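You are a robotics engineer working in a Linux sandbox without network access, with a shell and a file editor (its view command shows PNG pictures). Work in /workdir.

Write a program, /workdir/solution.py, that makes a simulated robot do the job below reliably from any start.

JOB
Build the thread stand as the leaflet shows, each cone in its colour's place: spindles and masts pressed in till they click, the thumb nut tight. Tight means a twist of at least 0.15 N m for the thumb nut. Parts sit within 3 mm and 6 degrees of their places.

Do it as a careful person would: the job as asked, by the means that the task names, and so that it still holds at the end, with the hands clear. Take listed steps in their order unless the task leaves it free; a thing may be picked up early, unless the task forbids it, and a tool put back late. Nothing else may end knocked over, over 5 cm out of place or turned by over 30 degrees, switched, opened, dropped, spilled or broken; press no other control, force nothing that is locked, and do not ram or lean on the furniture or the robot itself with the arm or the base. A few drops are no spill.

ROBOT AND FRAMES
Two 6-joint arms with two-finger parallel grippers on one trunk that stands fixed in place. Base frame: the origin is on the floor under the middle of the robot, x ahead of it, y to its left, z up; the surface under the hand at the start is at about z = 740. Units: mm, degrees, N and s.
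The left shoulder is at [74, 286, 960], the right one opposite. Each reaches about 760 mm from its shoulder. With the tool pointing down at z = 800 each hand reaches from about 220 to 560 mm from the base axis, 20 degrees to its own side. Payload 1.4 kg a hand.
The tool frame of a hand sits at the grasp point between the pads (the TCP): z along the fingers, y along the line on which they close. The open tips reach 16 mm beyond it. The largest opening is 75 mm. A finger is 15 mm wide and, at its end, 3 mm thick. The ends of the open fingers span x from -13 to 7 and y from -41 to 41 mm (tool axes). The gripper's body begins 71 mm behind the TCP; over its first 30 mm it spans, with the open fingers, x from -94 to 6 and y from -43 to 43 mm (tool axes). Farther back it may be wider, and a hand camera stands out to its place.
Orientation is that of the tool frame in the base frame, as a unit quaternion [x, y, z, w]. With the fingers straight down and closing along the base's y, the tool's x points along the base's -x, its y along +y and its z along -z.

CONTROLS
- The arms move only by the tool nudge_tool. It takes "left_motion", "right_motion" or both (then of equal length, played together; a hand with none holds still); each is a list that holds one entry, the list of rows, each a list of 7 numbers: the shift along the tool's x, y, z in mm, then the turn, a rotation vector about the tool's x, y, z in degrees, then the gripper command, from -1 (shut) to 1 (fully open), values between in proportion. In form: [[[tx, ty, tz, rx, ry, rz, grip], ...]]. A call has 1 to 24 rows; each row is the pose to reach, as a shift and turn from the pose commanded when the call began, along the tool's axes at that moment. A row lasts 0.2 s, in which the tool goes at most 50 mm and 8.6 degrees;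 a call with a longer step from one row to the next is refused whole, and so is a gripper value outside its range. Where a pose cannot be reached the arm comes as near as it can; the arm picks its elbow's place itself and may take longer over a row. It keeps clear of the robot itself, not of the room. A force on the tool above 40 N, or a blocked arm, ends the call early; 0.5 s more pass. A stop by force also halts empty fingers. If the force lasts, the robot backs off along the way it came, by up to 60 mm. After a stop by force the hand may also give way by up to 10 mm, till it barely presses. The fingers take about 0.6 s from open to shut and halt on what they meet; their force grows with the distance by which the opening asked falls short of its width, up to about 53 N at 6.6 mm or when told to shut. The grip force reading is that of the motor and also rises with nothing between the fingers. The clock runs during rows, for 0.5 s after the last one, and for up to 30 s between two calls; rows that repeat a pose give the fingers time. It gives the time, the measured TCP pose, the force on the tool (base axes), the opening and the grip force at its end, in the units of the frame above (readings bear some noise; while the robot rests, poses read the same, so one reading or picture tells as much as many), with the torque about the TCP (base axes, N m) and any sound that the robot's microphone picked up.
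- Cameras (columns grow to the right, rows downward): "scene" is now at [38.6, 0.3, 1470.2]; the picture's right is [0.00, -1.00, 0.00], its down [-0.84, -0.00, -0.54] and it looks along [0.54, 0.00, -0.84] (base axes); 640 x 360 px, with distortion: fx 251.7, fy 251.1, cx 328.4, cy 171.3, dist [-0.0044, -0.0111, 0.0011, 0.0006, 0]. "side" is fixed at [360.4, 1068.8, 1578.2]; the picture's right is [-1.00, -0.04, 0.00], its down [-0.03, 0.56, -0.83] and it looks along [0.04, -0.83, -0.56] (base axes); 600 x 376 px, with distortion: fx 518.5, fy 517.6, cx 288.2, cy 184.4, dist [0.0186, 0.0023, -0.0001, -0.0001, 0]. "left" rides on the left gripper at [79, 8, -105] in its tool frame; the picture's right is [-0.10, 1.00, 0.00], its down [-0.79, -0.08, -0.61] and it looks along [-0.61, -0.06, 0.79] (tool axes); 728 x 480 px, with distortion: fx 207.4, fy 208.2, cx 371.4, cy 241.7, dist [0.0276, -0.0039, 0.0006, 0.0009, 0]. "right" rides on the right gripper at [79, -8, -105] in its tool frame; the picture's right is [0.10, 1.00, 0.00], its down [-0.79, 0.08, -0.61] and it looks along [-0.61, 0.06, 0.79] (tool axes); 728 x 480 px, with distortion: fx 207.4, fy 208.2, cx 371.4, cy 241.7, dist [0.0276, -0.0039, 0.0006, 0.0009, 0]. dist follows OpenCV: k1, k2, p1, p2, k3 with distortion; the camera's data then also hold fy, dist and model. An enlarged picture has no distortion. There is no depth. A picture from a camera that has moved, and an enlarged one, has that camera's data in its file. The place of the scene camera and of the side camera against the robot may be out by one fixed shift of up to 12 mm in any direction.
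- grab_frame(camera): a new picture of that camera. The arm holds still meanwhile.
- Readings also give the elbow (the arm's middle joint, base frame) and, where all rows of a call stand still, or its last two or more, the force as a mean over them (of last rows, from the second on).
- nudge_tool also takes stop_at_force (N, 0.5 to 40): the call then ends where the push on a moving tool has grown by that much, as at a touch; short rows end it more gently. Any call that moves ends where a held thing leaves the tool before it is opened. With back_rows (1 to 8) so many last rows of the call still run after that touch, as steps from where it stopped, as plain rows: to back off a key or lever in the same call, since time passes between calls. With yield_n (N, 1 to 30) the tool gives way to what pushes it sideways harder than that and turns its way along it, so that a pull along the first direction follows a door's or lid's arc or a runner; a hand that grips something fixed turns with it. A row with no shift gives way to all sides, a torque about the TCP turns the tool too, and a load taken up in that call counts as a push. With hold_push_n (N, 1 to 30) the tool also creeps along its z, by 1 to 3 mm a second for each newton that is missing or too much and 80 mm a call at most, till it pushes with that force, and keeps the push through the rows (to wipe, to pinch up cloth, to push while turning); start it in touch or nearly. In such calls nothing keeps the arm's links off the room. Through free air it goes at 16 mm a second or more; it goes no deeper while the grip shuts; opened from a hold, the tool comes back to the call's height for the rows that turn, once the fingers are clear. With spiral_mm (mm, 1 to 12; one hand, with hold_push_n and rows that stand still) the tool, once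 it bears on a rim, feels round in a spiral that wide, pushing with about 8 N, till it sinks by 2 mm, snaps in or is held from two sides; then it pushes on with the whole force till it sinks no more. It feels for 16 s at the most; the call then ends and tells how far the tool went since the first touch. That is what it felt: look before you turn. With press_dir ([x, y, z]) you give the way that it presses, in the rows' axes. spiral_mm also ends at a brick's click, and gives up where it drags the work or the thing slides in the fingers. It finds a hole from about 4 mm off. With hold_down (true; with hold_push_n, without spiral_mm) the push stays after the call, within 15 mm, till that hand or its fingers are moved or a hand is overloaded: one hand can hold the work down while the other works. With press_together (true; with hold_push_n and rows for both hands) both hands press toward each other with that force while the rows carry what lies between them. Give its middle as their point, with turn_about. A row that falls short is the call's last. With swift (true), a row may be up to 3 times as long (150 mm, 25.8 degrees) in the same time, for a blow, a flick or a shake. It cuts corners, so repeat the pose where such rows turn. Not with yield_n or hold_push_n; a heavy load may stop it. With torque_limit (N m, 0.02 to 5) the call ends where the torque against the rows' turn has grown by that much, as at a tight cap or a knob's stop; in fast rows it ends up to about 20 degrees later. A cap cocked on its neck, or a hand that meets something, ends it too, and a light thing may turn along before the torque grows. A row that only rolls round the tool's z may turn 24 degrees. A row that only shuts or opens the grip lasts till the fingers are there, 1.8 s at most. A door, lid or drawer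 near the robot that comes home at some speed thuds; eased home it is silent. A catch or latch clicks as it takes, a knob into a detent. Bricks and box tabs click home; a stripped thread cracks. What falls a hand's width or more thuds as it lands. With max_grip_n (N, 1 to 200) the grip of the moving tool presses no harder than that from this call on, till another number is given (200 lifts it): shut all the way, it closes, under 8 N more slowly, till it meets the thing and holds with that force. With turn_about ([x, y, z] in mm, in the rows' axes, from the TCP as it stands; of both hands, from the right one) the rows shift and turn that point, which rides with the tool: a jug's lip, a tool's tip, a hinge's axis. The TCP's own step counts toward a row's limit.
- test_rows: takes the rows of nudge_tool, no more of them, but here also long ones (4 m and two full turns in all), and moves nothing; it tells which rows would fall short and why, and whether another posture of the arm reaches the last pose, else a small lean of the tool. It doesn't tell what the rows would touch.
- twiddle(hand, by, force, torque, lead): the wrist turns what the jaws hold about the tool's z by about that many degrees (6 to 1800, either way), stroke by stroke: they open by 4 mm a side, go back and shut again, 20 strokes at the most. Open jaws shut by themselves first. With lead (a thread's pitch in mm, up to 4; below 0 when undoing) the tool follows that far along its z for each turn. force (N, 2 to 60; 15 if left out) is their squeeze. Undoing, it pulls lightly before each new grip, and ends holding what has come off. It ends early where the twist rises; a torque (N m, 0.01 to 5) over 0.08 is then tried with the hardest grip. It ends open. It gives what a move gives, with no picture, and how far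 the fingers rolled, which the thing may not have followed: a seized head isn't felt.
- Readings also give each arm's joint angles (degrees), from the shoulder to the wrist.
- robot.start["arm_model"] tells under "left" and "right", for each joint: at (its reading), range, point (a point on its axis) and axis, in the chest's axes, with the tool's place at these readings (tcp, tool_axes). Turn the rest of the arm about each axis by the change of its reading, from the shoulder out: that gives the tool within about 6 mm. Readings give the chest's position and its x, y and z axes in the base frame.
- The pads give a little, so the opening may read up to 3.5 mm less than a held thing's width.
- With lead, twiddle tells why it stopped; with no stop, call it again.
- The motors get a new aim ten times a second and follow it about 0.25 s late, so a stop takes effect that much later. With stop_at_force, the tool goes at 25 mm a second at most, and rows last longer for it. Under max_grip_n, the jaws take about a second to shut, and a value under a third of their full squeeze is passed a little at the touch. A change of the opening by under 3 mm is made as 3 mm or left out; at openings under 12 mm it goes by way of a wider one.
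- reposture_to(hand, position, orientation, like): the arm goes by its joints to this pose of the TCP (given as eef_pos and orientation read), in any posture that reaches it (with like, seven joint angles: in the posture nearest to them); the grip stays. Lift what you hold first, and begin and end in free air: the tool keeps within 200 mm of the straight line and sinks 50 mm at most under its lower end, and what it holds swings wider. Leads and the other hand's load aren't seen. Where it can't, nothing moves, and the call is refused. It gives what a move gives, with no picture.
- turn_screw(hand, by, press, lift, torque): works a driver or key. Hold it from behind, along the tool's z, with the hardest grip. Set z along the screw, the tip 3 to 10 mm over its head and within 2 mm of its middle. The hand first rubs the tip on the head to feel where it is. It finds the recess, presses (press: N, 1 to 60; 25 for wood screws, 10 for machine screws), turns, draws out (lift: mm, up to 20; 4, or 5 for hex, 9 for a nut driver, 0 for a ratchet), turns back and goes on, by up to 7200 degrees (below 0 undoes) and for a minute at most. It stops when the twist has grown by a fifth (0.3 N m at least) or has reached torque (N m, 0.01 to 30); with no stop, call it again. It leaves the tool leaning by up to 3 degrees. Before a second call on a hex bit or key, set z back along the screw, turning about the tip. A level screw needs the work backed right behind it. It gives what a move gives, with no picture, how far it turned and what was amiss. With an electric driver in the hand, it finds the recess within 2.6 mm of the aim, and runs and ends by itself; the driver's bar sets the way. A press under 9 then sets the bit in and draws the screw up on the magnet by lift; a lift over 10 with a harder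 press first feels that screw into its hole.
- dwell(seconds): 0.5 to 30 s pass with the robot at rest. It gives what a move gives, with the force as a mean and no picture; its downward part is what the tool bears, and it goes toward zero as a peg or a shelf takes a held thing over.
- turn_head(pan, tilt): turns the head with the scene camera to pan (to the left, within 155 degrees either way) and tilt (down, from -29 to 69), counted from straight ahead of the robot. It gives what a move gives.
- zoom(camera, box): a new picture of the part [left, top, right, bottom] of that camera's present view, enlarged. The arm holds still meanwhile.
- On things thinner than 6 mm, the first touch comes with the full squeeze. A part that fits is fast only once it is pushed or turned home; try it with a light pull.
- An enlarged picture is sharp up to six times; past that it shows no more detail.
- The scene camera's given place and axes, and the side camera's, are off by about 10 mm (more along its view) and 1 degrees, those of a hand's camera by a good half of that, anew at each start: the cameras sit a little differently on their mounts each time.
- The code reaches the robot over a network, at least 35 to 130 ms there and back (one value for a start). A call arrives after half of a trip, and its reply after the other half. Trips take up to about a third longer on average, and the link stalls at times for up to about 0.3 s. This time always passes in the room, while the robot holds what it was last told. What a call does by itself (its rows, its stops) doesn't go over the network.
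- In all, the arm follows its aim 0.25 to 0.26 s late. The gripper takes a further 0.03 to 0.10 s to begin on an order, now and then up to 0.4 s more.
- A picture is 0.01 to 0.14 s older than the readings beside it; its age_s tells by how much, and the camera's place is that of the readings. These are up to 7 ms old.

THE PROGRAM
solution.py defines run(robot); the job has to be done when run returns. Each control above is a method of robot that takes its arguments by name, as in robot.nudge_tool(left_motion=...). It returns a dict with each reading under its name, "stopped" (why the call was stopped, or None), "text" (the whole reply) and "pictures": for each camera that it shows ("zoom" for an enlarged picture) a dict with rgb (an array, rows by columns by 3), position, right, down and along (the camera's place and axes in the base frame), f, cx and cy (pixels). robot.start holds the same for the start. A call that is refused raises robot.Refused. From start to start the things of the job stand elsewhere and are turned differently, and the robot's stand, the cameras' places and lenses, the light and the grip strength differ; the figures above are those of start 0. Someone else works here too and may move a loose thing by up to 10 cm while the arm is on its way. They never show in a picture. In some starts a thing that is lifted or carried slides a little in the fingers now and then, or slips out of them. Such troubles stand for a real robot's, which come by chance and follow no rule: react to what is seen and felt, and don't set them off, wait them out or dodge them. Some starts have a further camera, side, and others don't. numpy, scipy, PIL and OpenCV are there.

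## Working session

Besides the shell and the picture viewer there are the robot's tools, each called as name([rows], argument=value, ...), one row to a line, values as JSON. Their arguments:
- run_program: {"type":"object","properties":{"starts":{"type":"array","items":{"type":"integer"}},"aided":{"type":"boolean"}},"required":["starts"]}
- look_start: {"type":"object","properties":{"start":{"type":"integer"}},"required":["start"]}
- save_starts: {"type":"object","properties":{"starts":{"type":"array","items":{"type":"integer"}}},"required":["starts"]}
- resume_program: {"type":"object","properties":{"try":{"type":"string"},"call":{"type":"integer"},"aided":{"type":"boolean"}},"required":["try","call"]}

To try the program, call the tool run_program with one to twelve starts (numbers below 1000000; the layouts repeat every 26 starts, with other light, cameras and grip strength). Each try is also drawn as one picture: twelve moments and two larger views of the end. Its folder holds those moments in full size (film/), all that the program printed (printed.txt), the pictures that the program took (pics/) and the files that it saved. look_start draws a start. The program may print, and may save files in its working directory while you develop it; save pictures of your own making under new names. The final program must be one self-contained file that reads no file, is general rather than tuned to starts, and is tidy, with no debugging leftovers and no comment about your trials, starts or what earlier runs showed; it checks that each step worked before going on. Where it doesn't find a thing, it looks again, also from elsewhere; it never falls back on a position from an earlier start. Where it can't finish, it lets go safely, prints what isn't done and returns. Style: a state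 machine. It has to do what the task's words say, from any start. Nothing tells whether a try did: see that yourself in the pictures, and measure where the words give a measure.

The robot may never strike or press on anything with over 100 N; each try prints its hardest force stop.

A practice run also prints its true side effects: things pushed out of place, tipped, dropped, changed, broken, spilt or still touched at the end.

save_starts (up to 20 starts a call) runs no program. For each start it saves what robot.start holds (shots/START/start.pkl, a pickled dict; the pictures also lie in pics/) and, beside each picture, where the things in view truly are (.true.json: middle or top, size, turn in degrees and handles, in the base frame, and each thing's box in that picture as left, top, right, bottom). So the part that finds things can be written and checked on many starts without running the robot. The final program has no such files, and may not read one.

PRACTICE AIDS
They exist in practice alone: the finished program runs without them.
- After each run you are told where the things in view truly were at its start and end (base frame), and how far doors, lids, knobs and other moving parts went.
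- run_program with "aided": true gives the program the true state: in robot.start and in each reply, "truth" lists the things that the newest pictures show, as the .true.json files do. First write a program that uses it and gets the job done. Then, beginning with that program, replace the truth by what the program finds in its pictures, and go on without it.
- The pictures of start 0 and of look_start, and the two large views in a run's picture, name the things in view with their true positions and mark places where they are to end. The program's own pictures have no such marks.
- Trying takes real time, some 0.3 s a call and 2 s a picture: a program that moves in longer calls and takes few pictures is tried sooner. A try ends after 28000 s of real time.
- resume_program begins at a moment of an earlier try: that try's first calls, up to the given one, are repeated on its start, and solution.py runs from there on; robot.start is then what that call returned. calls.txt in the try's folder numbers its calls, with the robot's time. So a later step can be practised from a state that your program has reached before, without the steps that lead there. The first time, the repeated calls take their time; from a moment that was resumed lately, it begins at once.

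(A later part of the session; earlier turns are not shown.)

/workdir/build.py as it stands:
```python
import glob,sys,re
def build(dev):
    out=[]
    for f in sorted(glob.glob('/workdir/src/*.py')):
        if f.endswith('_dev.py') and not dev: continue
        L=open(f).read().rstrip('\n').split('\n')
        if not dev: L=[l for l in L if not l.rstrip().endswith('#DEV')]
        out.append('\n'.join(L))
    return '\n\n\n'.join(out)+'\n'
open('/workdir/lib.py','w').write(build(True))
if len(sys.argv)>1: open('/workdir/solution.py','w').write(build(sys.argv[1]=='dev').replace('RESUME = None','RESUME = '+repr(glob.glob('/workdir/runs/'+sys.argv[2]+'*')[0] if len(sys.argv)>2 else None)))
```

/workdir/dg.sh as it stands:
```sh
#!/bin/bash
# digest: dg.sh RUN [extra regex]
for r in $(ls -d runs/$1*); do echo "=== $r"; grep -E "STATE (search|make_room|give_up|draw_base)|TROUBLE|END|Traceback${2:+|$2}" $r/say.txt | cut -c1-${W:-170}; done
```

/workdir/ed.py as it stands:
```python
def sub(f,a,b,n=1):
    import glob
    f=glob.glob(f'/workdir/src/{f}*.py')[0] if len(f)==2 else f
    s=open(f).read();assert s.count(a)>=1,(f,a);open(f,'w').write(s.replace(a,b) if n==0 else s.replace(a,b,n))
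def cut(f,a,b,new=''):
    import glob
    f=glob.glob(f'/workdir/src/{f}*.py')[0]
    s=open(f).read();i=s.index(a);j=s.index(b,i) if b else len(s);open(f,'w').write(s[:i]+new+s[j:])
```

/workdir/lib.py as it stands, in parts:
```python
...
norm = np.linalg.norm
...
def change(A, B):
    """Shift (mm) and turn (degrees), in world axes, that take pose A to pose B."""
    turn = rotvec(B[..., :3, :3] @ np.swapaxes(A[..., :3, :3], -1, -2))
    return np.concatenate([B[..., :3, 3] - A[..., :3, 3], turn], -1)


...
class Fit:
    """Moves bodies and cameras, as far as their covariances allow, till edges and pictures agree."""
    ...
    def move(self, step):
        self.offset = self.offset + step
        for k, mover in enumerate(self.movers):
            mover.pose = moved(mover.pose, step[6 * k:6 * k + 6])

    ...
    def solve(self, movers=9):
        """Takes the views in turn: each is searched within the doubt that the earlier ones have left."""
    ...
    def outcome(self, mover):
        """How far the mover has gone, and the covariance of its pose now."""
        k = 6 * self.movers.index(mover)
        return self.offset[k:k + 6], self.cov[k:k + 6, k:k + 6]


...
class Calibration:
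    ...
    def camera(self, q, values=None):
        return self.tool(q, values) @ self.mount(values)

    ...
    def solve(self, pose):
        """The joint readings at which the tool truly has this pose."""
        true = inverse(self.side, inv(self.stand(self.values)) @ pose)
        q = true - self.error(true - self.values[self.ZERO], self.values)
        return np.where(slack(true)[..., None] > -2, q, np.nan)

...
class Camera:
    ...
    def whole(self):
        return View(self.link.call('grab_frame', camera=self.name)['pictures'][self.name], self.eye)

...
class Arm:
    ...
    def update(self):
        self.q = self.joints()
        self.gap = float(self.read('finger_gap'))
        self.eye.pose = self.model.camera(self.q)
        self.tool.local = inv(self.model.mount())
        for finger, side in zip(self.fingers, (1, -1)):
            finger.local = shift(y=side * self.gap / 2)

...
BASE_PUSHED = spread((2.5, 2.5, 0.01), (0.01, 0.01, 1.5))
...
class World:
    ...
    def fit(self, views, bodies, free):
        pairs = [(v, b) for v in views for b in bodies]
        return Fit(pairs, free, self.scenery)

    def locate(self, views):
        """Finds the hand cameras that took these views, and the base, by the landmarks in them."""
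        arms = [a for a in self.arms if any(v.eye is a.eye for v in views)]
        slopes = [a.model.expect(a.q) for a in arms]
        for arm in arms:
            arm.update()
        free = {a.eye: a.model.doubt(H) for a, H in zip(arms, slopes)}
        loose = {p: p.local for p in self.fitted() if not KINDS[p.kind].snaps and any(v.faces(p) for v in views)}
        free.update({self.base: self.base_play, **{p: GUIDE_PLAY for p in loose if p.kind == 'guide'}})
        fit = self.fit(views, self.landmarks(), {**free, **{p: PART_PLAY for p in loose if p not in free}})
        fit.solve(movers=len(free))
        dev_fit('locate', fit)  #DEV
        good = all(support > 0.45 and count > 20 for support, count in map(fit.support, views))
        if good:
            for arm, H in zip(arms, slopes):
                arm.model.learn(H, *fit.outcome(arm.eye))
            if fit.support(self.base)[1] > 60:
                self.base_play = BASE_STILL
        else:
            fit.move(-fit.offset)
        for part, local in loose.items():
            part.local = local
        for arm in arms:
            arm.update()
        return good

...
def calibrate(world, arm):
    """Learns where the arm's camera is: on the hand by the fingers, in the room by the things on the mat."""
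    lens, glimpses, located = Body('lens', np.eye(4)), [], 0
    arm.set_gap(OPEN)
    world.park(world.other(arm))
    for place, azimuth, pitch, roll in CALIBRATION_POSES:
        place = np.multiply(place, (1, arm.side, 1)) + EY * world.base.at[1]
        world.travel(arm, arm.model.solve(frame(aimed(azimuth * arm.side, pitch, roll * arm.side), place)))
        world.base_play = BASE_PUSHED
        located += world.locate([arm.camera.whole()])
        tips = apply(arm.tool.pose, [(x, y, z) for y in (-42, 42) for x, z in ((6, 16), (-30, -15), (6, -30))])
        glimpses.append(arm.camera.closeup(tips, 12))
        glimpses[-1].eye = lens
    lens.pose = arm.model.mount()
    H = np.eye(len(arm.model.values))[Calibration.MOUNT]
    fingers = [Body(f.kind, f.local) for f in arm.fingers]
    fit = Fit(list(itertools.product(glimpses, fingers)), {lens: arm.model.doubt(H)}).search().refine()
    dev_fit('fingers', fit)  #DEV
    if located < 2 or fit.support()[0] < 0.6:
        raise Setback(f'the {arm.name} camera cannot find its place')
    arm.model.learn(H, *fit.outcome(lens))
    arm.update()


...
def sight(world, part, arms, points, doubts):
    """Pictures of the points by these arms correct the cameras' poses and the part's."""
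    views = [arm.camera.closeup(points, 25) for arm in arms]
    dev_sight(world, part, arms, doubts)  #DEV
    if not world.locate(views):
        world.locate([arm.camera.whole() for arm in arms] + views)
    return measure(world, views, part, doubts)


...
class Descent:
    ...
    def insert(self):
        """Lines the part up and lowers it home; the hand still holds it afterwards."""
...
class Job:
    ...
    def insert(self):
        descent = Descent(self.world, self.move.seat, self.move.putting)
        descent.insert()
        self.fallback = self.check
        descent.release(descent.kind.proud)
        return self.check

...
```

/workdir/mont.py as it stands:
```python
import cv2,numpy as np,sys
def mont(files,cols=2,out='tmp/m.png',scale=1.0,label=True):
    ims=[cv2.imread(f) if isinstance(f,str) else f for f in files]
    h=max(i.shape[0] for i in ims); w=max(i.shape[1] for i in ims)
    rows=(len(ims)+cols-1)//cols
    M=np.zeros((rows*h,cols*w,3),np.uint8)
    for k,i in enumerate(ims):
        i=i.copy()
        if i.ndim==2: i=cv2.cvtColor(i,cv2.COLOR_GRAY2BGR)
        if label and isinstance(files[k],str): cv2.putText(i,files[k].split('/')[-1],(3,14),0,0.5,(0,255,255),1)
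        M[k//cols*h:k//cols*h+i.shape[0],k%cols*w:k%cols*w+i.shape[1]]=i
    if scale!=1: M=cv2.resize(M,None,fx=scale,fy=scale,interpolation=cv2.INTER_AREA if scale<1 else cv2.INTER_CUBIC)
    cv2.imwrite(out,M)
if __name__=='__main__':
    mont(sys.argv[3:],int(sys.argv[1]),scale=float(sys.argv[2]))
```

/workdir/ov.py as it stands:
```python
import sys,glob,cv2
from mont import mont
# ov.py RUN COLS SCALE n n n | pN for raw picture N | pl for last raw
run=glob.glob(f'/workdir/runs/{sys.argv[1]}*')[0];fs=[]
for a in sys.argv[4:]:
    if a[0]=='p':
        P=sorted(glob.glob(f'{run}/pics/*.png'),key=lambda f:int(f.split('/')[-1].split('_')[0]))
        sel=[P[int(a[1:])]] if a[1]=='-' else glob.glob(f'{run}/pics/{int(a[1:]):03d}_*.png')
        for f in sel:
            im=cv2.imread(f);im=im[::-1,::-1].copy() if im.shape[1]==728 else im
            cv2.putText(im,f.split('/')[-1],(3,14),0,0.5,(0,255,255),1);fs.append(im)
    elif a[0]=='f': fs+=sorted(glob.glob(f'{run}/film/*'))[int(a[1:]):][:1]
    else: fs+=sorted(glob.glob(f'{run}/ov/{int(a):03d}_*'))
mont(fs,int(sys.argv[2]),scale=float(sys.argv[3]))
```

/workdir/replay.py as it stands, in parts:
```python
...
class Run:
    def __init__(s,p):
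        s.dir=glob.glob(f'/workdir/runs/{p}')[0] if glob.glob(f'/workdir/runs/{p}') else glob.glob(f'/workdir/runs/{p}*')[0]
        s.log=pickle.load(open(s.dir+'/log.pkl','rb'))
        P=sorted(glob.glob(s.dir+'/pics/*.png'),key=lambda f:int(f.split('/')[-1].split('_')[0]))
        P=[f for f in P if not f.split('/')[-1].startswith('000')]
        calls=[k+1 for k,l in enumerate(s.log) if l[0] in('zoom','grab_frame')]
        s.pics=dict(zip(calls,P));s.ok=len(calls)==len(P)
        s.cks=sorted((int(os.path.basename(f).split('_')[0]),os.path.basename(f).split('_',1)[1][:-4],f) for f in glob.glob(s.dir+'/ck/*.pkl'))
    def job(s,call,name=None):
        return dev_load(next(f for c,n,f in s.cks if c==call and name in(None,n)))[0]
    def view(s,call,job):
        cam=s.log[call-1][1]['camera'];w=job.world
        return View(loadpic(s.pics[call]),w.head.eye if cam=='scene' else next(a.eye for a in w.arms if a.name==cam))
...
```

```bash
cd /workdir; ./dg.sh 031; grep -v "spot" runs/031_start80/say.txt | cut -c1-190 | head -70
```

```text
=== runs/031_start102
[43] STATE draw_base tries 0 t 58.0
[75] TROUBLE Setback('no free way for the right arm')
[370] TROUBLE Setback('the left arm was stopped: stopped in row 12 (left hand): the held thing left the tool; the commanded pose is now the measured one')
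[538] TROUBLE Setback('the right arm was stopped: stopped in row 6 (right hand): the held thing left the tool; the commanded pose is now the measured one')
[753] END pics 201 real 2589 cpu 140
=== runs/031_start70
[43] STATE draw_base tries 0 t 52.4
[679] END pics 160 real 2350 cpu 106
=== runs/031_start71
[43] STATE draw_base tries 0 t 51.5
[187] STATE make_room tries 1 t 335.3
[219] STATE make_room tries 2 t 370.9
[249] STATE make_room tries 3 t 401.6
[249] TROUBLE Lost('the dish is out of reach')
[273] TROUBLE Setback('the dish lies otherwise than planned for')
[620] TROUBLE Setback('the guide does not sit in its place')
[936] END pics 271 real 3000 cpu 131
=== runs/031_start72
[47] STATE draw_base tries 0 t 55.0
[727] END pics 189 real 2299 cpu 108
=== runs/031_start75
[47] STATE draw_base tries 0 t 55.9
[693] END pics 188 real 2318 cpu 112
=== runs/031_start78
[43] STATE draw_base tries 0 t 55.7
[655] END pics 178 real 2088 cpu 110
=== runs/031_start80
[47] STATE draw_base tries 0 t 57.1
[51] TROUBLE Lost('the spindle is not where it was last seen')
[73] TROUBLE Lost('the spindle is not where it was last seen')
[95] TROUBLE Setback('the spindle lies otherwise than planned for')
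[118] TROUBLE Lost('the spindle is not where it was last seen')
[140] TROUBLE Lost('the spindle is not where it was last seen')
[162] TROUBLE Lost('the spindle is not where it was last seen')
[183] TROUBLE Lost('the spindle is not where it was last seen')
[205] TROUBLE Lost('the spindle is not where it was last seen')
[205] STATE give_up tries 16 t 242.2
[209] END pics 162 real 411 cpu 93
=== runs/031_start82
[43] STATE draw_base tries 0 t 48.0
[81] TROUBLE Setback('the left arm was stopped: stopped in row 5 (left hand): the held thing left the tool; the commanded pose is now the measured one')
[156] STATE make_room tries 1 t 201.1
[156] TROUBLE Lost('the spindle cannot be gripped where it seems to lie')
[239] TROUBLE Setback('the dish does not go into its place')
[823] END pics 228 real 2586 cpu 135
=== runs/031_start83
[43] STATE draw_base tries 0 t 51.6
[660] END pics 179 real 2161 cpu 110
=== runs/031_start84
[47] STATE draw_base tries 0 t 51.2
[713] END pics 175 real 2410 cpu 121
=== runs/031_start85
[47] STATE draw_base tries 0 t 52.5
[336] TROUBLE Setback('the grip on the cone missed')
[589] TROUBLE Setback('the right arm was stopped: stopped in row 7 (right hand): the held thing left the tool; the commanded pose is now the measured one')
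[630] TROUBLE Setback('the nut cannot be made out in the hand')
[637] TROUBLE Setback('the nut cannot be made out in the hand')
[644] TROUBLE Setback('the nut cannot be made out in the hand')
[892] TROUBLE Setback('the nut does not get tight')
[970] END pics 263 real 3104 cpu 129
=== runs/031_start90
[43] STATE draw_base tries 0 t 58.9
[691] END pics 182 real 2305 cpu 122
[0] STATE orient tries 0 t 0.0
[28] gone []
[28] stocked spindle 0.92 [ 438.32 -176.95  749.  ] 1.0
[28] stocked spindle 0.91 [ 436.83 -121.85  749.  ] 1.0
[28] stocked spindle 0.85 [ 439.79 -232.06  749.  ] 1.0
[28] stocked silver mast 0.84 [ 513.99 -204.98  749.  ] 3.0
[28] stocked black mast 0.79 [ 511.88 -129.76  749.  ] 0.0
[28] SURVEY base [552.38  71.65 749.  ] missing [] clutter 3
[28] STATE calibrate tries 0 t 10.9
[30] fit1 locate sup 0.48/455 lens[-5.7 -24.3 -6.6 -4.0 2.3 8.2] base[-4.0 -0.8 -0.0 -0.0 -0.0 -0.1]
[33] fit2 locate sup 0.51/299 lens[0.6 -5.7 5.9 0.1 -0.4 0.0] base[-0.2 -2.0 0.0 0.0 -0.0 1.0]
[36] fit3 locate sup 0.62/266 lens[-1.2 7.0 -3.1 -0.1 -0.4 0.3] base[-0.6 -4.1 0.0 -0.0 -0.0 -0.2]
[37] fit4 fingers sup 0.84/399 lens[5.2 1.4 -4.3 0.0 -0.1 -0.0]
[40] fit5 locate sup 0.86/427 lens[9.9 17.2 -0.1 -0.0 -1.8 0.5] base[2.4 3.6 0.0 0.0 0.0 -0.7]
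[43] fit6 locate sup 0.86/240 lens[-3.4 0.6 -0.4 0.3 0.2 0.1] base[0.9 0.6 -0.0 -0.0 0.0 0.1]
[46] fit7 locate sup 0.84/384 lens[-0.9 0.9 -1.2 0.1 0.2 0.0] base[-0.4 1.0 0.0 0.0 -0.0 -0.4]
[47] fit8 fingers sup 0.83/389 lens[-1.3 -4.5 -0.5 0.1 -0.3 -0.2]
[47] STATE choose tries 0 t 57.1
[47] STATE draw_base tries 0 t 57.1
[47] mast distance [601.42 657.93]
[47] STATE choose tries 0 t 57.1
[47] STATE take tries 1 t 57.1
[47] MOVE spindle [ 436.83 -121.85  752.8 ] 0 l p50 az-49 d0 $1.2 -> seat l p50 az-19 d0 $1.1
[50] fit9 locate sup 0.15/562 lens[3.0 -1.0 -0.8 -0.5 0.2 0.0] base[0.0 0.1 -0.0 0.0 0.0 0.0]
[51] fit10 locate sup 0.16/931 lens[-2.0 0.2 -1.0 -0.8 0.5 -0.0] base[0.1 0.0 0.0 -0.0 -0.0 0.0]
[51] measured spindle [0.43, 0.47] 0
[51] fit11 spindle sup 0.43/133 spindle[0.0 0.0 0.0 0.0 0.0 0.0]
[51] TROUBLE Lost('the spindle is not where it was last seen')
[51] STATE recover tries 2 t 73.0
[52] STATE survey tries 2 t 75.6
[69] gone []
[69] stocked spindle 0.9 [ 436.87 -121.89  749.  ] 1.0
[69] SURVEY base [552.43  71.63 749.  ] missing [] clutter 3
[69] STATE choose tries 2 t 80.8
[69] STATE take tries 3 t 80.8
[69] MOVE spindle [ 436.87 -121.89  752.8 ] 0 l p50 az-49 d0 $1.2 -> seat l p50 az-18 d0 $1.1
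[72] fit12 locate sup 0.14/544 lens[0.2 0.5 -0.1 -0.4 0.1 -0.2] base[-1.3 1.3 -0.0 0.0 -0.0 -0.9]
[73] fit13 locate sup 0.16/864 lens[-8.7 -1.1 -0.6 -0.4 -0.1 -0.0] base[2.0 -0.2 0.0 -0.0 -0.0 1.1]
[73] measured spindle [0.41, 0.46] 0
[73] fit14 spindle sup 0.41/133 spindle[0.0 0.0 0.0 0.0 0.0 0.0]
[73] TROUBLE Lost('the spindle is not where it was last seen')
[73] STATE recover tries 4 t 96.2
[74] STATE survey tries 4 t 98.6
[91] gone []
[91] stocked spindle 0.91 [ 436.87 -121.88  749.  ] 1.0
[91] SURVEY base [552.43  71.63 749.  ] missing [] clutter 3
[91] STATE choose tries 4 t 103.9
[91] STATE take tries 5 t 103.9
[91] MOVE spindle [ 436.87 -121.88  752.8 ] 0 l p50 az-49 d0 $1.2 -> seat l p50 az-18 d0 $1.1
[94] fit15 locate sup 0.12/527 lens[-9.0 -2.7 -0.7 -0.2 -0.3 -0.0] base[-0.2 -0.7 0.0 0.0 -0.0 -0.1]
[95] fit16 locate sup 0.16/860 lens[-8.6 -2.4 -1.5 -0.4 -0.1 -0.0] base[1.8 -0.0 0.0 -0.0 -0.0 0.1]
[95] measured spindle [0.42, 0.55] 1
[95] fit17 spindle sup 0.55/130 spindle[0.0 0.0 0.0 0.0 0.0 0.0]
[95] grip spindle l p50 az-49 d0 $1.2 shift [ 35.68 -22.21   3.79  11.31  10.71  -0.12]
[95] TROUBLE Setback('the spindle lies otherwise than planned for')
[95] STATE recover tries 6 t 120.3
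[96] STATE choose tries 6 t 122.8
[97] glance hol0.06/86
[97] STATE survey tries 6 t 122.8
[114] gone ['spindle']
[114] stocked spindle 0.91 [ 436.87 -121.88  749.  ] 1.0
[114] SURVEY base [552.43  71.63 749.  ] missing [] clutter 3
[114] STATE choose tries 6 t 128.2
[114] STATE take tries 7 t 128.2
[114] MOVE spindle [ 436.87 -121.88  752.8 ] 0 l p50 az-49 d0 $1.2 -> seat l p50 az-18 d0 $1.1
[117] fit18 locate sup 0.12/545 lens[-3.4 0.8 0.1 -0.6 0.1 -0.1] base[0.2 1.0 -0.0 0.0 0.0 0.1]
[118] fit19 locate sup 0.17/865 lens[-9.6 -1.3 -0.4 -0.5 -0.1 -0.1] base[1.8 0.8 0.0 -0.0 -0.0 1.3]
[118] measured spindle [0.45, 0.46] 0
[118] fit20 spindle sup 0.45/132 spindle[0.0 0.0 0.0 0.0 0.0 0.0]
[118] TROUBLE Lost('the spindle is not where it was last seen')
```

```bash
cd /workdir; python3 ov.py 031_start80 2 1.0 1 2 3 5; cat src/30_vision.py; for r in runs/03[01]_*; do grep -E "fit[1-7] locate" $r/say.txt | awk '{printf "%s ", $5}' ; grep -E "fit(1|5) locate" $r/say.txt | sed 's/.*lens//; s/base.*//' | tr '\n' ' '; echo $r; done
```

```text
# ---------------------------------------------------------------- seeing

PIXEL_ORIGIN = -0.5
EDGE_CONTRAST = 0.03
EDGE_NOISE = 2.0


def camera_pose(picture):
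    u, _, vt = np.linalg.svd(np.array([picture['right'], picture['down'], picture['along']], float).T)
    return frame(u @ vt, picture['position'])


class View:
    """A picture, and the camera (a Body) that took it."""

    def __init__(self, picture, eye):
        self.eye = eye
        self.rgb = np.asarray(picture['rgb'])
        self.size = np.array(self.rgb.shape[1::-1])
        self.f = np.array([picture['f'], picture.get('fy', picture['f'])], float)
        self.c = np.array([picture['cx'], picture['cy']], float) + PIXEL_ORIGIN
        self.dist = np.array(picture.get('dist', np.zeros(5)), float)

    def tone(self):
        return cv2.GaussianBlur(np.log(self.rgb.astype(np.float32) + 25), (0, 0), 0.8)

    def project(self, points):
        """Pixels and depths of world points."""
        c = (np.asarray(points, float) - self.eye.at) @ self.eye.pose[:3, :3]
        xy = np.clip(c[..., :2] / np.maximum(c[..., 2:], 1.0), -2.6, 2.6)
        if self.dist.any():
            k1, k2, p1, p2, k3 = self.dist
            x, y = xy[..., 0], xy[..., 1]
            r = np.minimum(x * x + y * y, 5.0)
            s = 1 + r * (k1 + r * (k2 + r * k3))
            xy = np.stack([x * s + 2 * p1 * x * y + p2 * (r + 2 * x * x),
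                           y * s + 2 * p2 * x * y + p1 * (r + 2 * y * y)], -1)
        return xy * self.f + self.c, c[..., 2]

    def covers(self, points, border=3):
        uv, depth = self.project(points)
        return (depth > 15) & (uv > border).all(-1) & (uv < self.size - 1 - border).all(-1)

    def faces(self, body):
        """Whether some of the body may be in the picture."""
        uv, depth = self.project(body.middle)
        reach = body.shape.ball[1]
        outside = norm(uv - np.clip(uv, 0, self.size))
        return depth > -reach and (depth < 2 * reach or outside < 2 * reach * self.f[0] / depth)

    def on_level(self, uv, z):
        """Where the rays of these pixels meet the height z."""
        K = np.array([[self.f[0], 0, self.c[0]], [0, self.f[1], self.c[1]], [0, 0, 1]])
        xy = cv2.undistortPoints(np.asarray(uv, float).reshape(-1, 1, 2), K, self.dist)[:, 0]
        rays = np.c_[xy, np.ones(len(xy))] @ self.eye.pose[:3, :3].T
        points = self.eye.at + rays * ((z - self.eye.at[2]) / np.minimum(rays[:, 2:], -1e-3))
        return points.reshape(np.shape(uv)[:-1] + (3,))

    def sample(self, image, uv):
        uv = np.asarray(uv, np.float32)
        return cv2.remap(image, uv[..., 0], uv[..., 1], cv2.INTER_LINEAR, borderMode=cv2.BORDER_REPLICATE)


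def hidden(eye, points, bodies, margin):
    """Which points one of the bodies hides from an eye at this place."""
    covered = np.zeros(len(points), bool)
    rays = unit(points - eye)
    for body in bodies:
        way = body.middle - eye
        along = rays @ way
        near = (way @ way - np.maximum(along, 0) ** 2 < (body.shape.ball[1] + abs(margin)) ** 2) & ~covered
        if near.any():
            back = inv(body.pose)
            covered[near] = body.shape.hides(apply(back, eye), apply(back, points[near]), margin)
    return covered


class Trace:
    """The visible edge points of one body in one view, and the picture's contrast across them."""

    def __init__(self, view, body, others, spacing=5.0):
        self.view, self.body = view, body
        eye = apply(inv(body.pose), view.eye.at)
        local, steps, facing = body.shape.outline(eye)
        points = apply(body.pose, local)
        index = np.flatnonzero(facing & view.covers(points))
        uv = view.project(points[index])[0]
        along = view.project(apply(body.pose, local[index] + steps[index]))[0] - uv
        run = np.floor(np.cumsum(norm(along, axis=1)) / spacing)
        keep = np.flatnonzero(np.diff(run, prepend=-1) > 0)
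        keep = keep[~body.shape.hides(eye, local[index[keep]], -0.35)]
        keep = keep[~hidden(view.eye.at, points[index[keep]], [b for b in others if b is not body], -0.35)]
        self.index = index[keep]
        self.points, self.uv, self.along = points[self.index], uv[keep], unit(along[keep])
        self.across = self.along @ np.array([[0.0, 1], [-1, 0]])
        self.rate = np.stack([((view.project(self.points + d * 0.2)[0] - self.uv) * self.across).sum(1) / 0.2
                              for d in np.eye(3)], 1)

    def jacobian(self, mover):
        """Pixels across the edge for each millimetre and degree that the mover goes."""
        sign = int(self.body.rides(mover)) - int(self.view.eye.rides(mover))
        return sign * np.c_[self.rate, np.cross(self.points - mover.at, self.rate) * np.pi / 180]

    def contrast(self, reach):
        """For each point, the step in tone at each pixel from -reach to reach across the edge."""
        offsets = np.arange(-reach - 1, reach + 2)
        grid = self.uv[:, None] + offsets[None, :, None] * self.across[:, None]
        lanes = [self.view.sample(self.view.tone, grid + k * self.along[:, None]) for k in (-2, 0, 2)]
        mean = sum(lanes) / 3
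        across = norm(mean[:, 2:] - mean[:, :-2], axis=2) / 2
        along = norm(lanes[2] - lanes[0], axis=2)[:, 1:-1] / 4
        return np.maximum(across - along, 0)

    def ridges(self, reach):
        """Strength (0 to 1) of the edges found across each point, and their exact offsets."""
        g = self.contrast(reach + 1)
        before, here, after = g[:, :-2], g[:, 1:-1], g[:, 2:]
        peak = (here >= before) & (here > after)
        fine = 0.5 * (after - before) / np.maximum(2 * here - before - after, 1e-6)
        strength = here ** 2 / (here ** 2 + EDGE_CONTRAST ** 2)
        return np.where(peak, strength, 0), np.arange(-reach, reach + 1) + np.where(peak, fine, 0)

    def support(self, slack=1.5):
        """For each point, how clearly the picture has an edge there."""
        if not len(self.uv):
            return np.zeros(0)
        strength, offsets = self.ridges(int(slack + 1))
        return (strength * (np.abs(offsets) <= slack)).max(1)


class Fit:
    """Moves bodies and cameras, as far as their covariances allow, till edges and pictures agree."""

    def __init__(self, pairs, free, scenery=None):
        self.pairs = pairs
        self.movers = list(free)
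        self.offset = np.zeros(6 * len(self.movers))
        self.prior = block_diag(*free.values())
        self.cov = self.prior
        eyes = dict.fromkeys(view.eye for view, _ in pairs)
        self.scenery = {eye: scenery(eye) if scenery else [] for eye in eyes}

    def traces(self, spacing=5.0):
        traces = [Trace(view, body, self.scenery[view.eye], spacing) for view, body in self.pairs if view.faces(body)]
        return [t for t in traces if len(t.uv)]

    def jacobian(self, trace):
        return np.hstack([trace.jacobian(m) for m in self.movers])

    def move(self, step):
        self.offset = self.offset + step
        for k, mover in enumerate(self.movers):
            mover.pose = moved(mover.pose, step[6 * k:6 * k + 6])

    def search(self, movers=9, draws=1500):
        """Tries many poses of the first movers round the present ones and takes the best."""
        traces = self.traces(9.0)
        if not traces:
            return self
        root = np.linalg.cholesky(self.cov)[:, :6 * movers]
        J = np.vstack([self.jacobian(t) for t in traces]) @ root
        doubt = norm(J, axis=1)
        reach = int(np.clip(3 * np.percentile(doubt, 90), 4, 90))
        ridges = np.vstack([t.ridges(reach)[0] for t in traces]).astype(np.float32)
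        keep = np.flatnonzero(doubt < reach / 1.5)
        if not len(keep):
            return self
        keep = keep[::len(keep) // 400 + 1]
        J, ridges, doubt = J[keep].astype(np.float32), ridges[keep], np.median(doubt)
        rows = np.arange(len(J)) * ridges.shape[1] + reach
        dice = np.random.default_rng(1)
        elite, width = np.zeros((1, J.shape[1]), np.float32), 1.3
        while True:
            blur = max(1.0, 0.3 * width * doubt)
            near = np.exp(-0.5 * (np.subtract.outer(*[np.arange(2 * reach + 1)] * 2) / blur) ** 2)
            field = np.minimum(ridges @ near.astype(np.float32), 1).ravel()
            noise = dice.standard_normal((draws, J.shape[1]), np.float32) * width
            tried = np.vstack([elite, elite[dice.integers(len(elite), size=draws)] + noise])
            cells = np.clip(np.rint(tried @ J.T), -reach, reach).astype(np.int32) + rows
            score = field[cells].mean(1) - 0.002 * (tried ** 2).sum(1)
            elite = tried[np.argsort(-score)[:25]]
            width *= 0.55
            if width * doubt < 0.7:
                break
        self.move(root @ elite[0])
        return self

    def refine(self, gates=(4.0, 2.5, 1.5, 1.0)):
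        information = inv(self.prior)
        for gate in gates:
            traces = self.traces()
            if not traces:
                break
            J = np.vstack([self.jacobian(t) for t in traces])
            found = [t.ridges(int(2 * gate + 2)) for t in traces]
            strength, offsets = (np.vstack(x) for x in zip(*found))
            rows, away, step = np.arange(len(J)), self.offset, np.zeros(len(self.prior))
            for _ in range(4):
                weight = strength * np.exp(-0.5 * ((offsets - (J @ step)[:, None]) / gate) ** 2)
                best = weight.argmax(1)
                w = weight[rows, best] / EDGE_NOISE ** 2
                self.cov = inv(information + J.T @ (J * w[:, None]))
                step = self.cov @ (J.T @ (w * offsets[rows, best]) - information @ away)
            self.move(step)
        return self

    def solve(self, movers=9):
        """Takes the views in turn: each is searched within the doubt that the earlier ones have left."""
        pairs, views = self.pairs, list(dict.fromkeys(view for view, _ in self.pairs))
        for k, view in enumerate(views):
            self.pairs = [pair for pair in pairs if pair[0] is view]
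            self.cov = inv(0.93 * inv(self.prior) + 0.07 * inv(self.cov))
            self.search(movers)
            self.pairs = [pair for pair in pairs if pair[0] in views[:k + 1]]
            self.refine()
        return self

    def support(self, subject=None):
        """The share of the visible edges (of one body, or in one view) that are confirmed, and their number."""
        found = [t.support() for t in self.traces() if subject in (None, t.body, t.view)]
        found = np.concatenate(found or [np.zeros(0)])
        return (float(found.mean()) if len(found) else 0.0), len(found)

    def outcome(self, mover):
        """How far the mover has gone, and the covariance of its pose now."""
        k = 6 * self.movers.index(mover)
        return self.offset[k:k + 6], self.cov[k:k + 6, k:k + 6]
0.88/391 0.85/322 0.96/262 0.89/403 0.95/254 0.92/305 [-6.4 -11.3 3.1 0.8 -1.2 2.2]  [16.9 -10.0 -1.6 -0.7 1.6 3.0]  runs/030_start55
0.85/384 0.83/317 0.94/263 0.87/417 0.95/255 0.90/333 [18.5 17.9 3.9 4.9 3.2 -2.7]  [26.4 3.9 1.7 -0.6 4.1 2.0]  runs/030_start60
0.87/404 0.83/324 0.96/245 0.87/404 0.94/254 0.91/289 [-15.4 8.4 4.8 1.0 0.1 1.2]  [-3.7 14.4 7.3 0.1 4.3 -1.2]  runs/030_start61
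0.88/403 0.87/292 0.96/277 0.88/434 0.93/238 0.89/386 [-13.8 5.1 1.8 0.7 -0.3 0.5]  [4.0 11.1 -0.9 1.7 -0.2 -3.5]  runs/030_start63
0.85/397 0.82/293 0.96/254 0.88/411 0.93/236 0.86/343 [-9.1 -11.5 -4.5 -0.9 -1.2 -1.4]  [-29.8 -16.9 3.6 0.4 -0.7 -0.4]  runs/030_start66
0.87/387 0.86/330 0.97/246 0.86/372 0.94/262 0.92/309 [2.9 -16.2 1.8 -1.0 -3.3 0.7]  [16.9 -12.7 -6.2 -1.6 -1.3 -0.1]  runs/030_start68
0.88/361 0.87/336 0.95/230 0.89/353 0.94/264 0.90/283 [-11.6 13.2 -3.0 2.1 -1.1 2.6]  [6.6 26.7 -5.5 3.6 1.0 -1.0]  runs/030_start69
0.87/424 0.77/292 0.95/278 0.89/446 0.92/240 0.88/359 [-21.6 3.8 3.5 -0.4 -3.4 4.3]  [1.8 19.7 6.8 1.0 4.0 -1.1]  runs/030_start71
0.87/382 0.82/300 0.96/235 0.87/391 0.92/237 0.88/317 [17.3 11.4 -0.4 0.6 2.8 -1.3]  [4.2 -0.3 1.6 -0.7 0.8 3.8]  runs/030_start73
0.88/390 0.84/282 0.97/260 0.86/404 0.90/224 0.85/411 [5.6 22.8 2.0 1.5 3.8 0.1]  [8.9 11.0 2.3 -4.4 1.5 2.1]  runs/030_start74
0.85/404 0.83/331 0.96/248 0.86/401 0.94/258 0.89/314 [11.3 -5.1 -0.5 -0.6 -0.5 -1.1]  [-4.3 -7.1 2.2 2.3 -0.6 -1.0]  runs/030_start76
0.87/389 0.84/295 0.95/257 0.83/439 0.90/247 0.83/356 [-4.5 15.9 2.6 0.6 3.3 -0.7]  [-8.1 11.8 -9.3 1.9 -2.8 -0.8]  runs/030_start77
0.86/396 0.82/330 0.96/250 0.86/379 0.94/260 0.92/285 [-10.7 0.6 7.3 -1.2 -0.5 -0.8]  [-10.7 -3.9 -2.7 1.6 -0.9 -0.9]  runs/031_start102
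0.83/384 0.83/300 0.96/242 0.87/410 0.94/261 0.90/288 [-9.4 11.4 -2.2 0.7 -1.0 -1.8]  [5.4 8.7 -3.3 1.5 3.6 0.3]  runs/031_start70
0.86/423 0.86/287 0.94/280 0.89/448 0.90/238 0.87/364 [-21.8 3.2 3.7 -0.4 -3.4 4.4]  [1.8 19.7 6.7 0.9 4.0 -1.0]  runs/031_start71
0.87/366 0.80/333 0.95/244 0.86/344 0.94/262 0.90/297 [-5.3 16.1 -5.0 -0.8 -1.7 0.5]  [7.2 22.5 -1.9 1.0 -1.8 1.3]  runs/031_start72
0.88/397 0.81/328 0.97/240 0.88/375 0.95/258 0.91/312 [2.7 1.0 -3.5 -2.0 -1.3 0.8]  [-2.7 17.4 2.0 0.1 -2.1 -3.9]  runs/031_start75
0.85/383 0.81/331 0.97/257 0.79/393 0.92/263 0.84/322 [8.8 -5.2 -10.4 -1.0 -4.7 -2.4]  [-11.0 -13.3 8.1 1.9 -0.4 -0.7]  runs/031_start78
0.48/455 0.51/299 0.62/266 0.86/427 0.86/240 0.84/384 [-5.7 -24.3 -6.6 -4.0 2.3 8.2]  [9.9 17.2 -0.1 -0.0 -1.8 0.5]  runs/031_start80
0.83/370 0.78/327 0.95/232 0.85/408 0.95/258 0.87/301 [7.3 1.6 3.6 -0.6 -0.0 0.8]  [24.9 1.2 2.6 -2.9 3.4 4.1]  runs/031_start82
0.86/385 0.82/332 0.96/251 0.87/422 0.92/255 0.88/324 [8.8 4.6 5.2 4.9 0.3 -3.9]  [-0.2 -7.3 12.5 -3.3 0.8 1.7]  runs/031_start83
0.87/417 0.84/321 0.97/254 0.88/367 0.94/265 0.91/275 [-3.2 -11.4 3.8 -1.6 1.4 0.2]  [9.5 -7.0 -1.0 -0.8 -0.5 0.9]  runs/031_start84
0.85/384 0.85/277 0.95/276 0.88/419 0.88/234 0.86/394 [8.2 -2.4 -2.5 2.1 -2.1 -5.4]  [3.7 -0.9 -2.8 -1.5 -2.1 -2.1]  runs/031_start85
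0.86/373 0.86/307 0.95/264 0.86/355 0.96/245 0.89/281 [-8.6 -8.8 11.7 2.4 -1.5 -1.2]  [11.9 -12.7 -0.4 0.6 -1.9 0.4]  runs/031_start90
```

View /workdir/tmp/m.png

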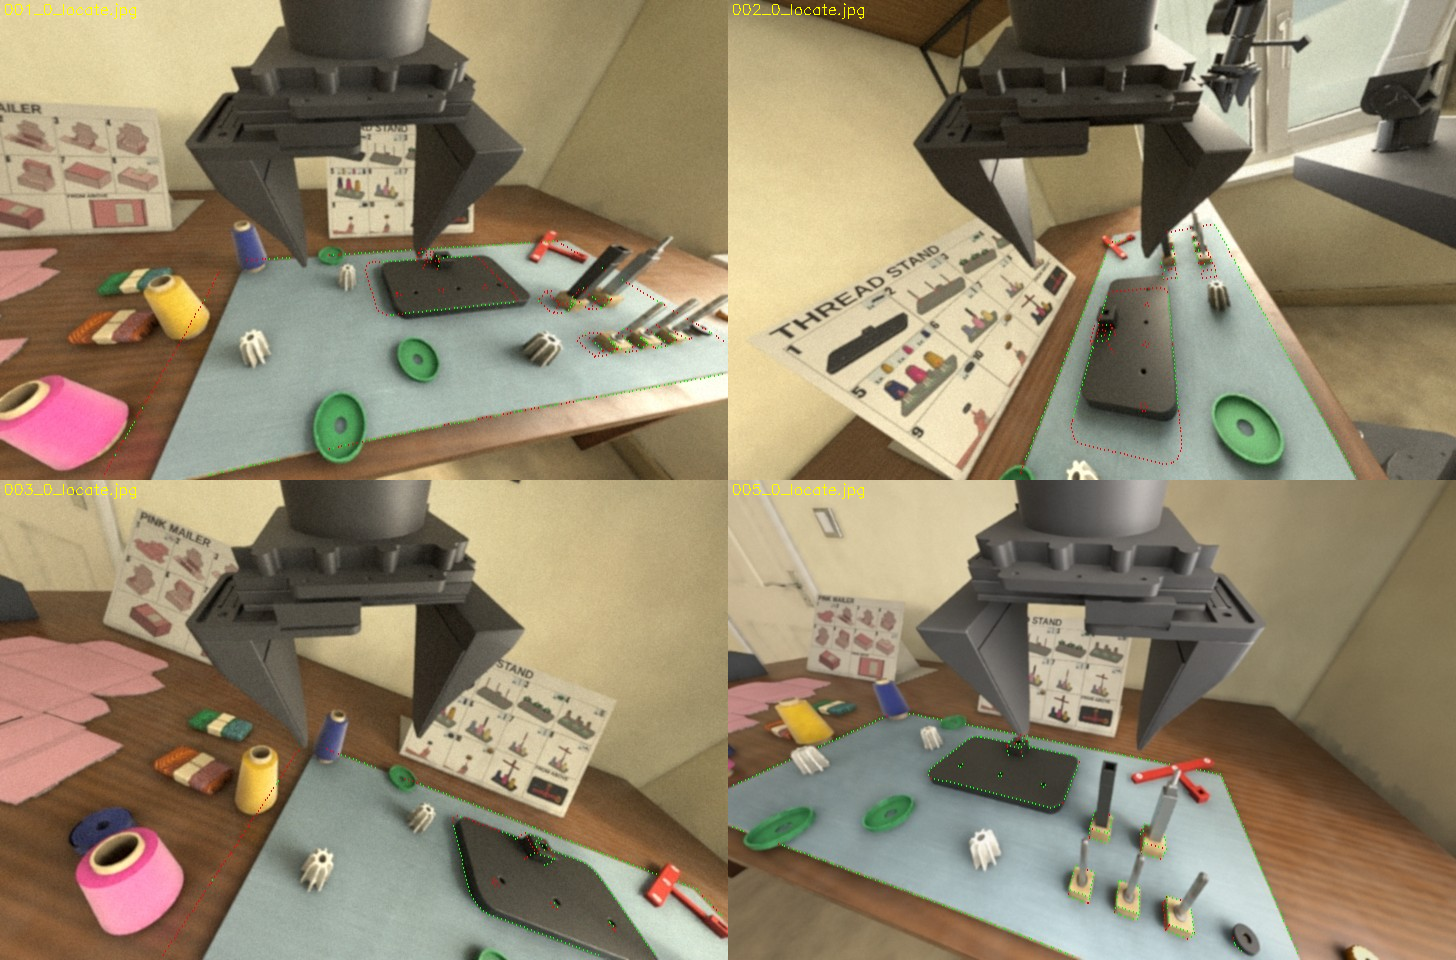

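```bash
cd /workdir; cat > tmp/e2.py <<'E'
import sys;sys.path.insert(0,'/workdir')
from ed import *
sub('30','''    def support(self, subject=None):
        """The share''','''    def persist(self, dice, tries):
        """Solves from one start after another till the edges are well confirmed, and keeps the best outcome."""
        def state():
            return [mover.local for mover in self.movers], self.offset, self.cov

        def restore(poses, offset, cov):
            self.offset, self.cov = offset, cov
            for mover, pose in zip(self.movers, poses):
                mover.local = pose

        origin, found = state(), []
        while len(found) < tries and not any(support > WELL_CONFIRMED for support, _ in found):
            restore(*origin)
            self.move(np.linalg.cholesky(self.prior) @ dice.standard_normal(len(self.prior)) * bool(found))
            found.append((self.solve().support()[0], state()))
        restore(*max(found, key=by_score)[1])

    def support(self, subject=None):
        """The share''')
sub('30',"EDGE_NOISE = 2.0\n","EDGE_NOISE = 2.0\nWELL_CONFIRMED = 0.74\n")
E
grep -n "solve(" src/*.py | grep -v model.solve | grep -v linalg; grep -n "\.search(" src/*.py; sed -n '/^class Body/,$p' src/20_shape.py
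```

```text
src/30_vision.py:208:    def solve(self, movers=9):
src/40_kinematics.py:112:    def solve(self, pose):
src/50_world.py:68:        fit.solve(movers=len(free))
src/50_world.py:89:            fit = self.fit(views, [part], {part: doubt}).solve()
src/30_vision.py:214:            self.search(movers)
src/57_survey.py:58:    fit.search().refine((12, 8, 5, 3, 2)).pairs = [(view, mat)]
src/57_survey.py:221:                              lambda _: [stand, part]).search().refine()
src/58_search.py:76:    fit = Fit(list(itertools.product(glimpses, fingers)), {lens: arm.model.doubt(H)}).search().refine()
class Body:
    """Anything with a pose: a part, a fixture or a camera. It may ride on a parent."""

    def __init__(self, kind, pose, parent=None, shape=None):
        self.kind = kind
        self.parent = parent
        self.local = pose
        self.shape = shape or SHAPES.get(kind)

    @property
    def pose(self):
        return self.parent.pose @ self.local if self.parent else self.local

    @pose.setter
    def pose(self, pose):
        self.local = inv(self.parent.pose) @ pose if self.parent else pose

    @property
    def at(self):
        return self.pose[:3, 3]

    @property
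    def axis(self):
        return self.pose[:3, 2]

    @property
    def middle(self):
        return apply(self.pose, self.shape.ball[0])

    def attach(self, parent):
        pose = self.pose
        self.parent = parent
        self.pose = pose

    def rides(self, other):
        return self is other or (self.parent is not None and self.parent.rides(other))


def clearance(points, radii, bodies, enough=30.0):
    """For each set of balls (sets by balls by 3), the gap to the nearest of the bodies."""
    flat = points.reshape(-1, 3)
    radii = np.broadcast_to(radii, points.shape[:2]).ravel()
    low, high = flat.min(0), flat.max(0)
    gaps = np.full(len(flat), enough)
    for body in bodies:
        middle, reach = body.middle, body.shape.ball[1] + enough
        if norm(middle - np.clip(middle, low, high)) > reach + radii.max():
            continue
        near = np.flatnonzero(((flat - middle) ** 2).sum(1) < (reach + radii) ** 2)
        if len(near):
            found = body.shape.distance(apply(inv(body.pose), flat[near])) - radii[near]
            gaps[near] = np.minimum(gaps[near], found)
    return gaps.reshape(points.shape[:2]).min(1)
```

```bash
cd /workdir; cat > tmp/e2.py <<'E'
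import sys;sys.path.insert(0,'/workdir')
from ed import *
sub('30','''    def support(self, subject=None):
        """The share''','''    def snapshot(self):
        return [mover.local for mover in self.movers], self.offset, self.cov

    def restore(self, snapshot):
        poses, self.offset, self.cov = snapshot
        for mover, pose in zip(self.movers, poses):
            mover.local = pose

    def persist(self, movers, tries, dice):
        """Solves from one guess after another till the edges are well confirmed, and keeps the best outcome."""
        origin, found = self.snapshot(), []
        while len(found) < tries and not any(support > WELL_CONFIRMED for support, _ in found):
            self.restore(origin)
            if found:
                self.move(np.linalg.cholesky(self.prior) @ dice.standard_normal(len(self.prior)))
            found.append((self.solve(movers).support()[0], self.snapshot()))
        self.restore(max(found, key=by_score)[1])

    def support(self, subject=None):
        """The share''')
sub('30',"EDGE_NOISE = 2.0\n","EDGE_NOISE = 2.0\nWELL_CONFIRMED = 0.74\n")
sub('50',"def locate(self, views):","def locate(self, views, tries=1, least=0.45):")
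sub('50',"        fit.solve(movers=len(free))\n","        before = fit.snapshot()\n        fit.persist(len(free), tries, self.dice)\n")
sub('50',"support > 0.45 and count > 20","support > least and count > 20")
sub('50',"            fit.move(-fit.offset)\n","            fit.restore(before)\n")
sub('60',"world.locate([arm.camera.whole() for arm in arms] + views)","world.locate([arm.camera.whole() for arm in arms] + views, tries=4)")
sub('58',"located += world.locate([arm.camera.whole()])","located += world.locate([arm.camera.whole()], tries=25, least=0.65)")
E
python3 tmp/e2.py; python3 build.py; cat > tmp/f8.py <<'E'
import sys;sys.path.insert(0,'/workdir')
from replay import *
import time
rng=np.random.default_rng(0)
cnt=[0];orig=Fit.solve
def solve(s,m=9): cnt[0]+=1;return orig(s,m)
Fit.solve=solve
for name in sys.argv[1:]:
    r=Run(name);c=r.cks[0][0]
    calls=[k+1 for k,l in enumerate(r.log[:c]) if l[0]=='grab_frame' and l[1]['camera']!='scene']
    for call in (calls[0],calls[3]):
        out=[]
        for trial in range(5):
            j=r.job(c);w=j.world;arm=next(a for a in w.arms if a.name==r.log[call-1][1]['camera'])
            w.link.reading=r.log[call-1][2]
            for a in w.arms: a.update()
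            true=arm.eye.pose;m=arm.model
            m.values=(m.values+rng.standard_normal(36)*m.PRIOR*1.5) if trial else np.zeros(36)
            m.cov=np.diag(m.PRIOR**2);arm.update();d0=change(true,arm.eye.pose)
            w.base_play=BASE_PUSHED;cnt[0]=0;t=time.time()
            ok=w.locate([r.view(call,j)],25,0.65)
            out.append(f'{norm(d0[:3]):.0f}/{norm(d0[3:]):.0f}>{ok and "ok" or "NO"} {norm(change(true,arm.eye.pose)[:3]):.0f} n{cnt[0]}')
        print(name,arm.name,' | '.join(out),round((time.time()-t)/cnt[0],2))
E
python3 tmp/f8.py 031_start80 031_start78 031_start71 031_start82 031_start85
```

```text
Traceback (most recent call last):
  File "/workdir/tmp/f8.py", line 16, in <module>
    for a in w.arms: a.update()
                     ~~~~~~~~^^
  File "/workdir/lib.py", line 1011, in update
    self.q = self.joints()
             ~~~~~~~~~~~^^
  File "/workdir/lib.py", line 1002, in joints
    q = self.read('joint angles')[[0, 1, 3, 4, 5, 6]]
        ~~~~~~~~~^^^^^^^^^^^^^^^^
  File "/workdir/lib.py", line 995, in read
    return np.array(self.link.reading[f'{self.name}_{what}'], float)
                    ~~~~~~~~~~~~~~~~~^^^^^^^^^^^^^^^^^^^^^^^
KeyError: 'left_joint angles'
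```

```bash
cd /workdir; sed -i "s/w.link.reading=r.log\[call-1\]\[2\]/w.link.reading=[l[2] for l in r.log[:call] if 'left_eef_pos' in l[2]][-1]/" tmp/f8.py; python3 tmp/f8.py 031_start80 031_start78 031_start71 031_start82 031_start85
```

```text
031_start80 left 24/9>ok 37 n1 | 34/6>ok 37 n9 | 20/13>ok 36 n22 | 39/4>ok 36 n1 | 44/8>ok 37 n2 0.16
031_start80 right 20/2>ok 0 n1 | 13/10>ok 1 n1 | 8/10>ok 1 n1 | 24/6>ok 1 n1 | 34/5>ok 1 n1 0.2
031_start78 left 14/5>ok 0 n1 | 14/8>ok 2 n2 | 13/4>ok 1 n1 | 56/4>ok 2 n1 | 47/11>ok 3 n12 0.11
031_start78 right 19/2>ok 1 n1 | 40/9>ok 3 n1 | 51/18>NO 50 n25 | 27/7>ok 4 n1 | 18/4>ok 1 n1 0.2
031_start71 left 22/5>ok 1 n1 | 19/6>ok 2 n1 | 35/8>ok 1 n1 | 19/5>ok 2 n1 | 35/6>ok 1 n1 0.19
031_start71 right 21/4>ok 0 n1 | 37/3>ok 2 n1 | 36/2>ok 1 n1 | 26/4>ok 1 n1 | 11/6>ok 0 n1 0.26
031_start82 left 9/1>ok 1 n1 | 36/8>ok 2 n1 | 33/10>ok 2 n5 | 48/6>ok 2 n5 | 41/12>ok 2 n18 0.11
031_start82 right 26/6>ok 1 n1 | 19/9>ok 1 n1 | 37/6>ok 1 n1 | 18/11>ok 1 n1 | 26/4>ok 1 n1 0.19
031_start85 left 9/6>ok 1 n1 | 41/3>ok 1 n1 | 20/7>ok 2 n1 | 63/12>NO 63 n25 | 40/7>ok 2 n1 0.19
031_start85 right 5/3>ok 0 n1 | 41/12>ok 3 n3 | 11/9>ok 2 n1 | 39/1>ok 1 n1 | 30/14>ok 3 n5 0.13
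```

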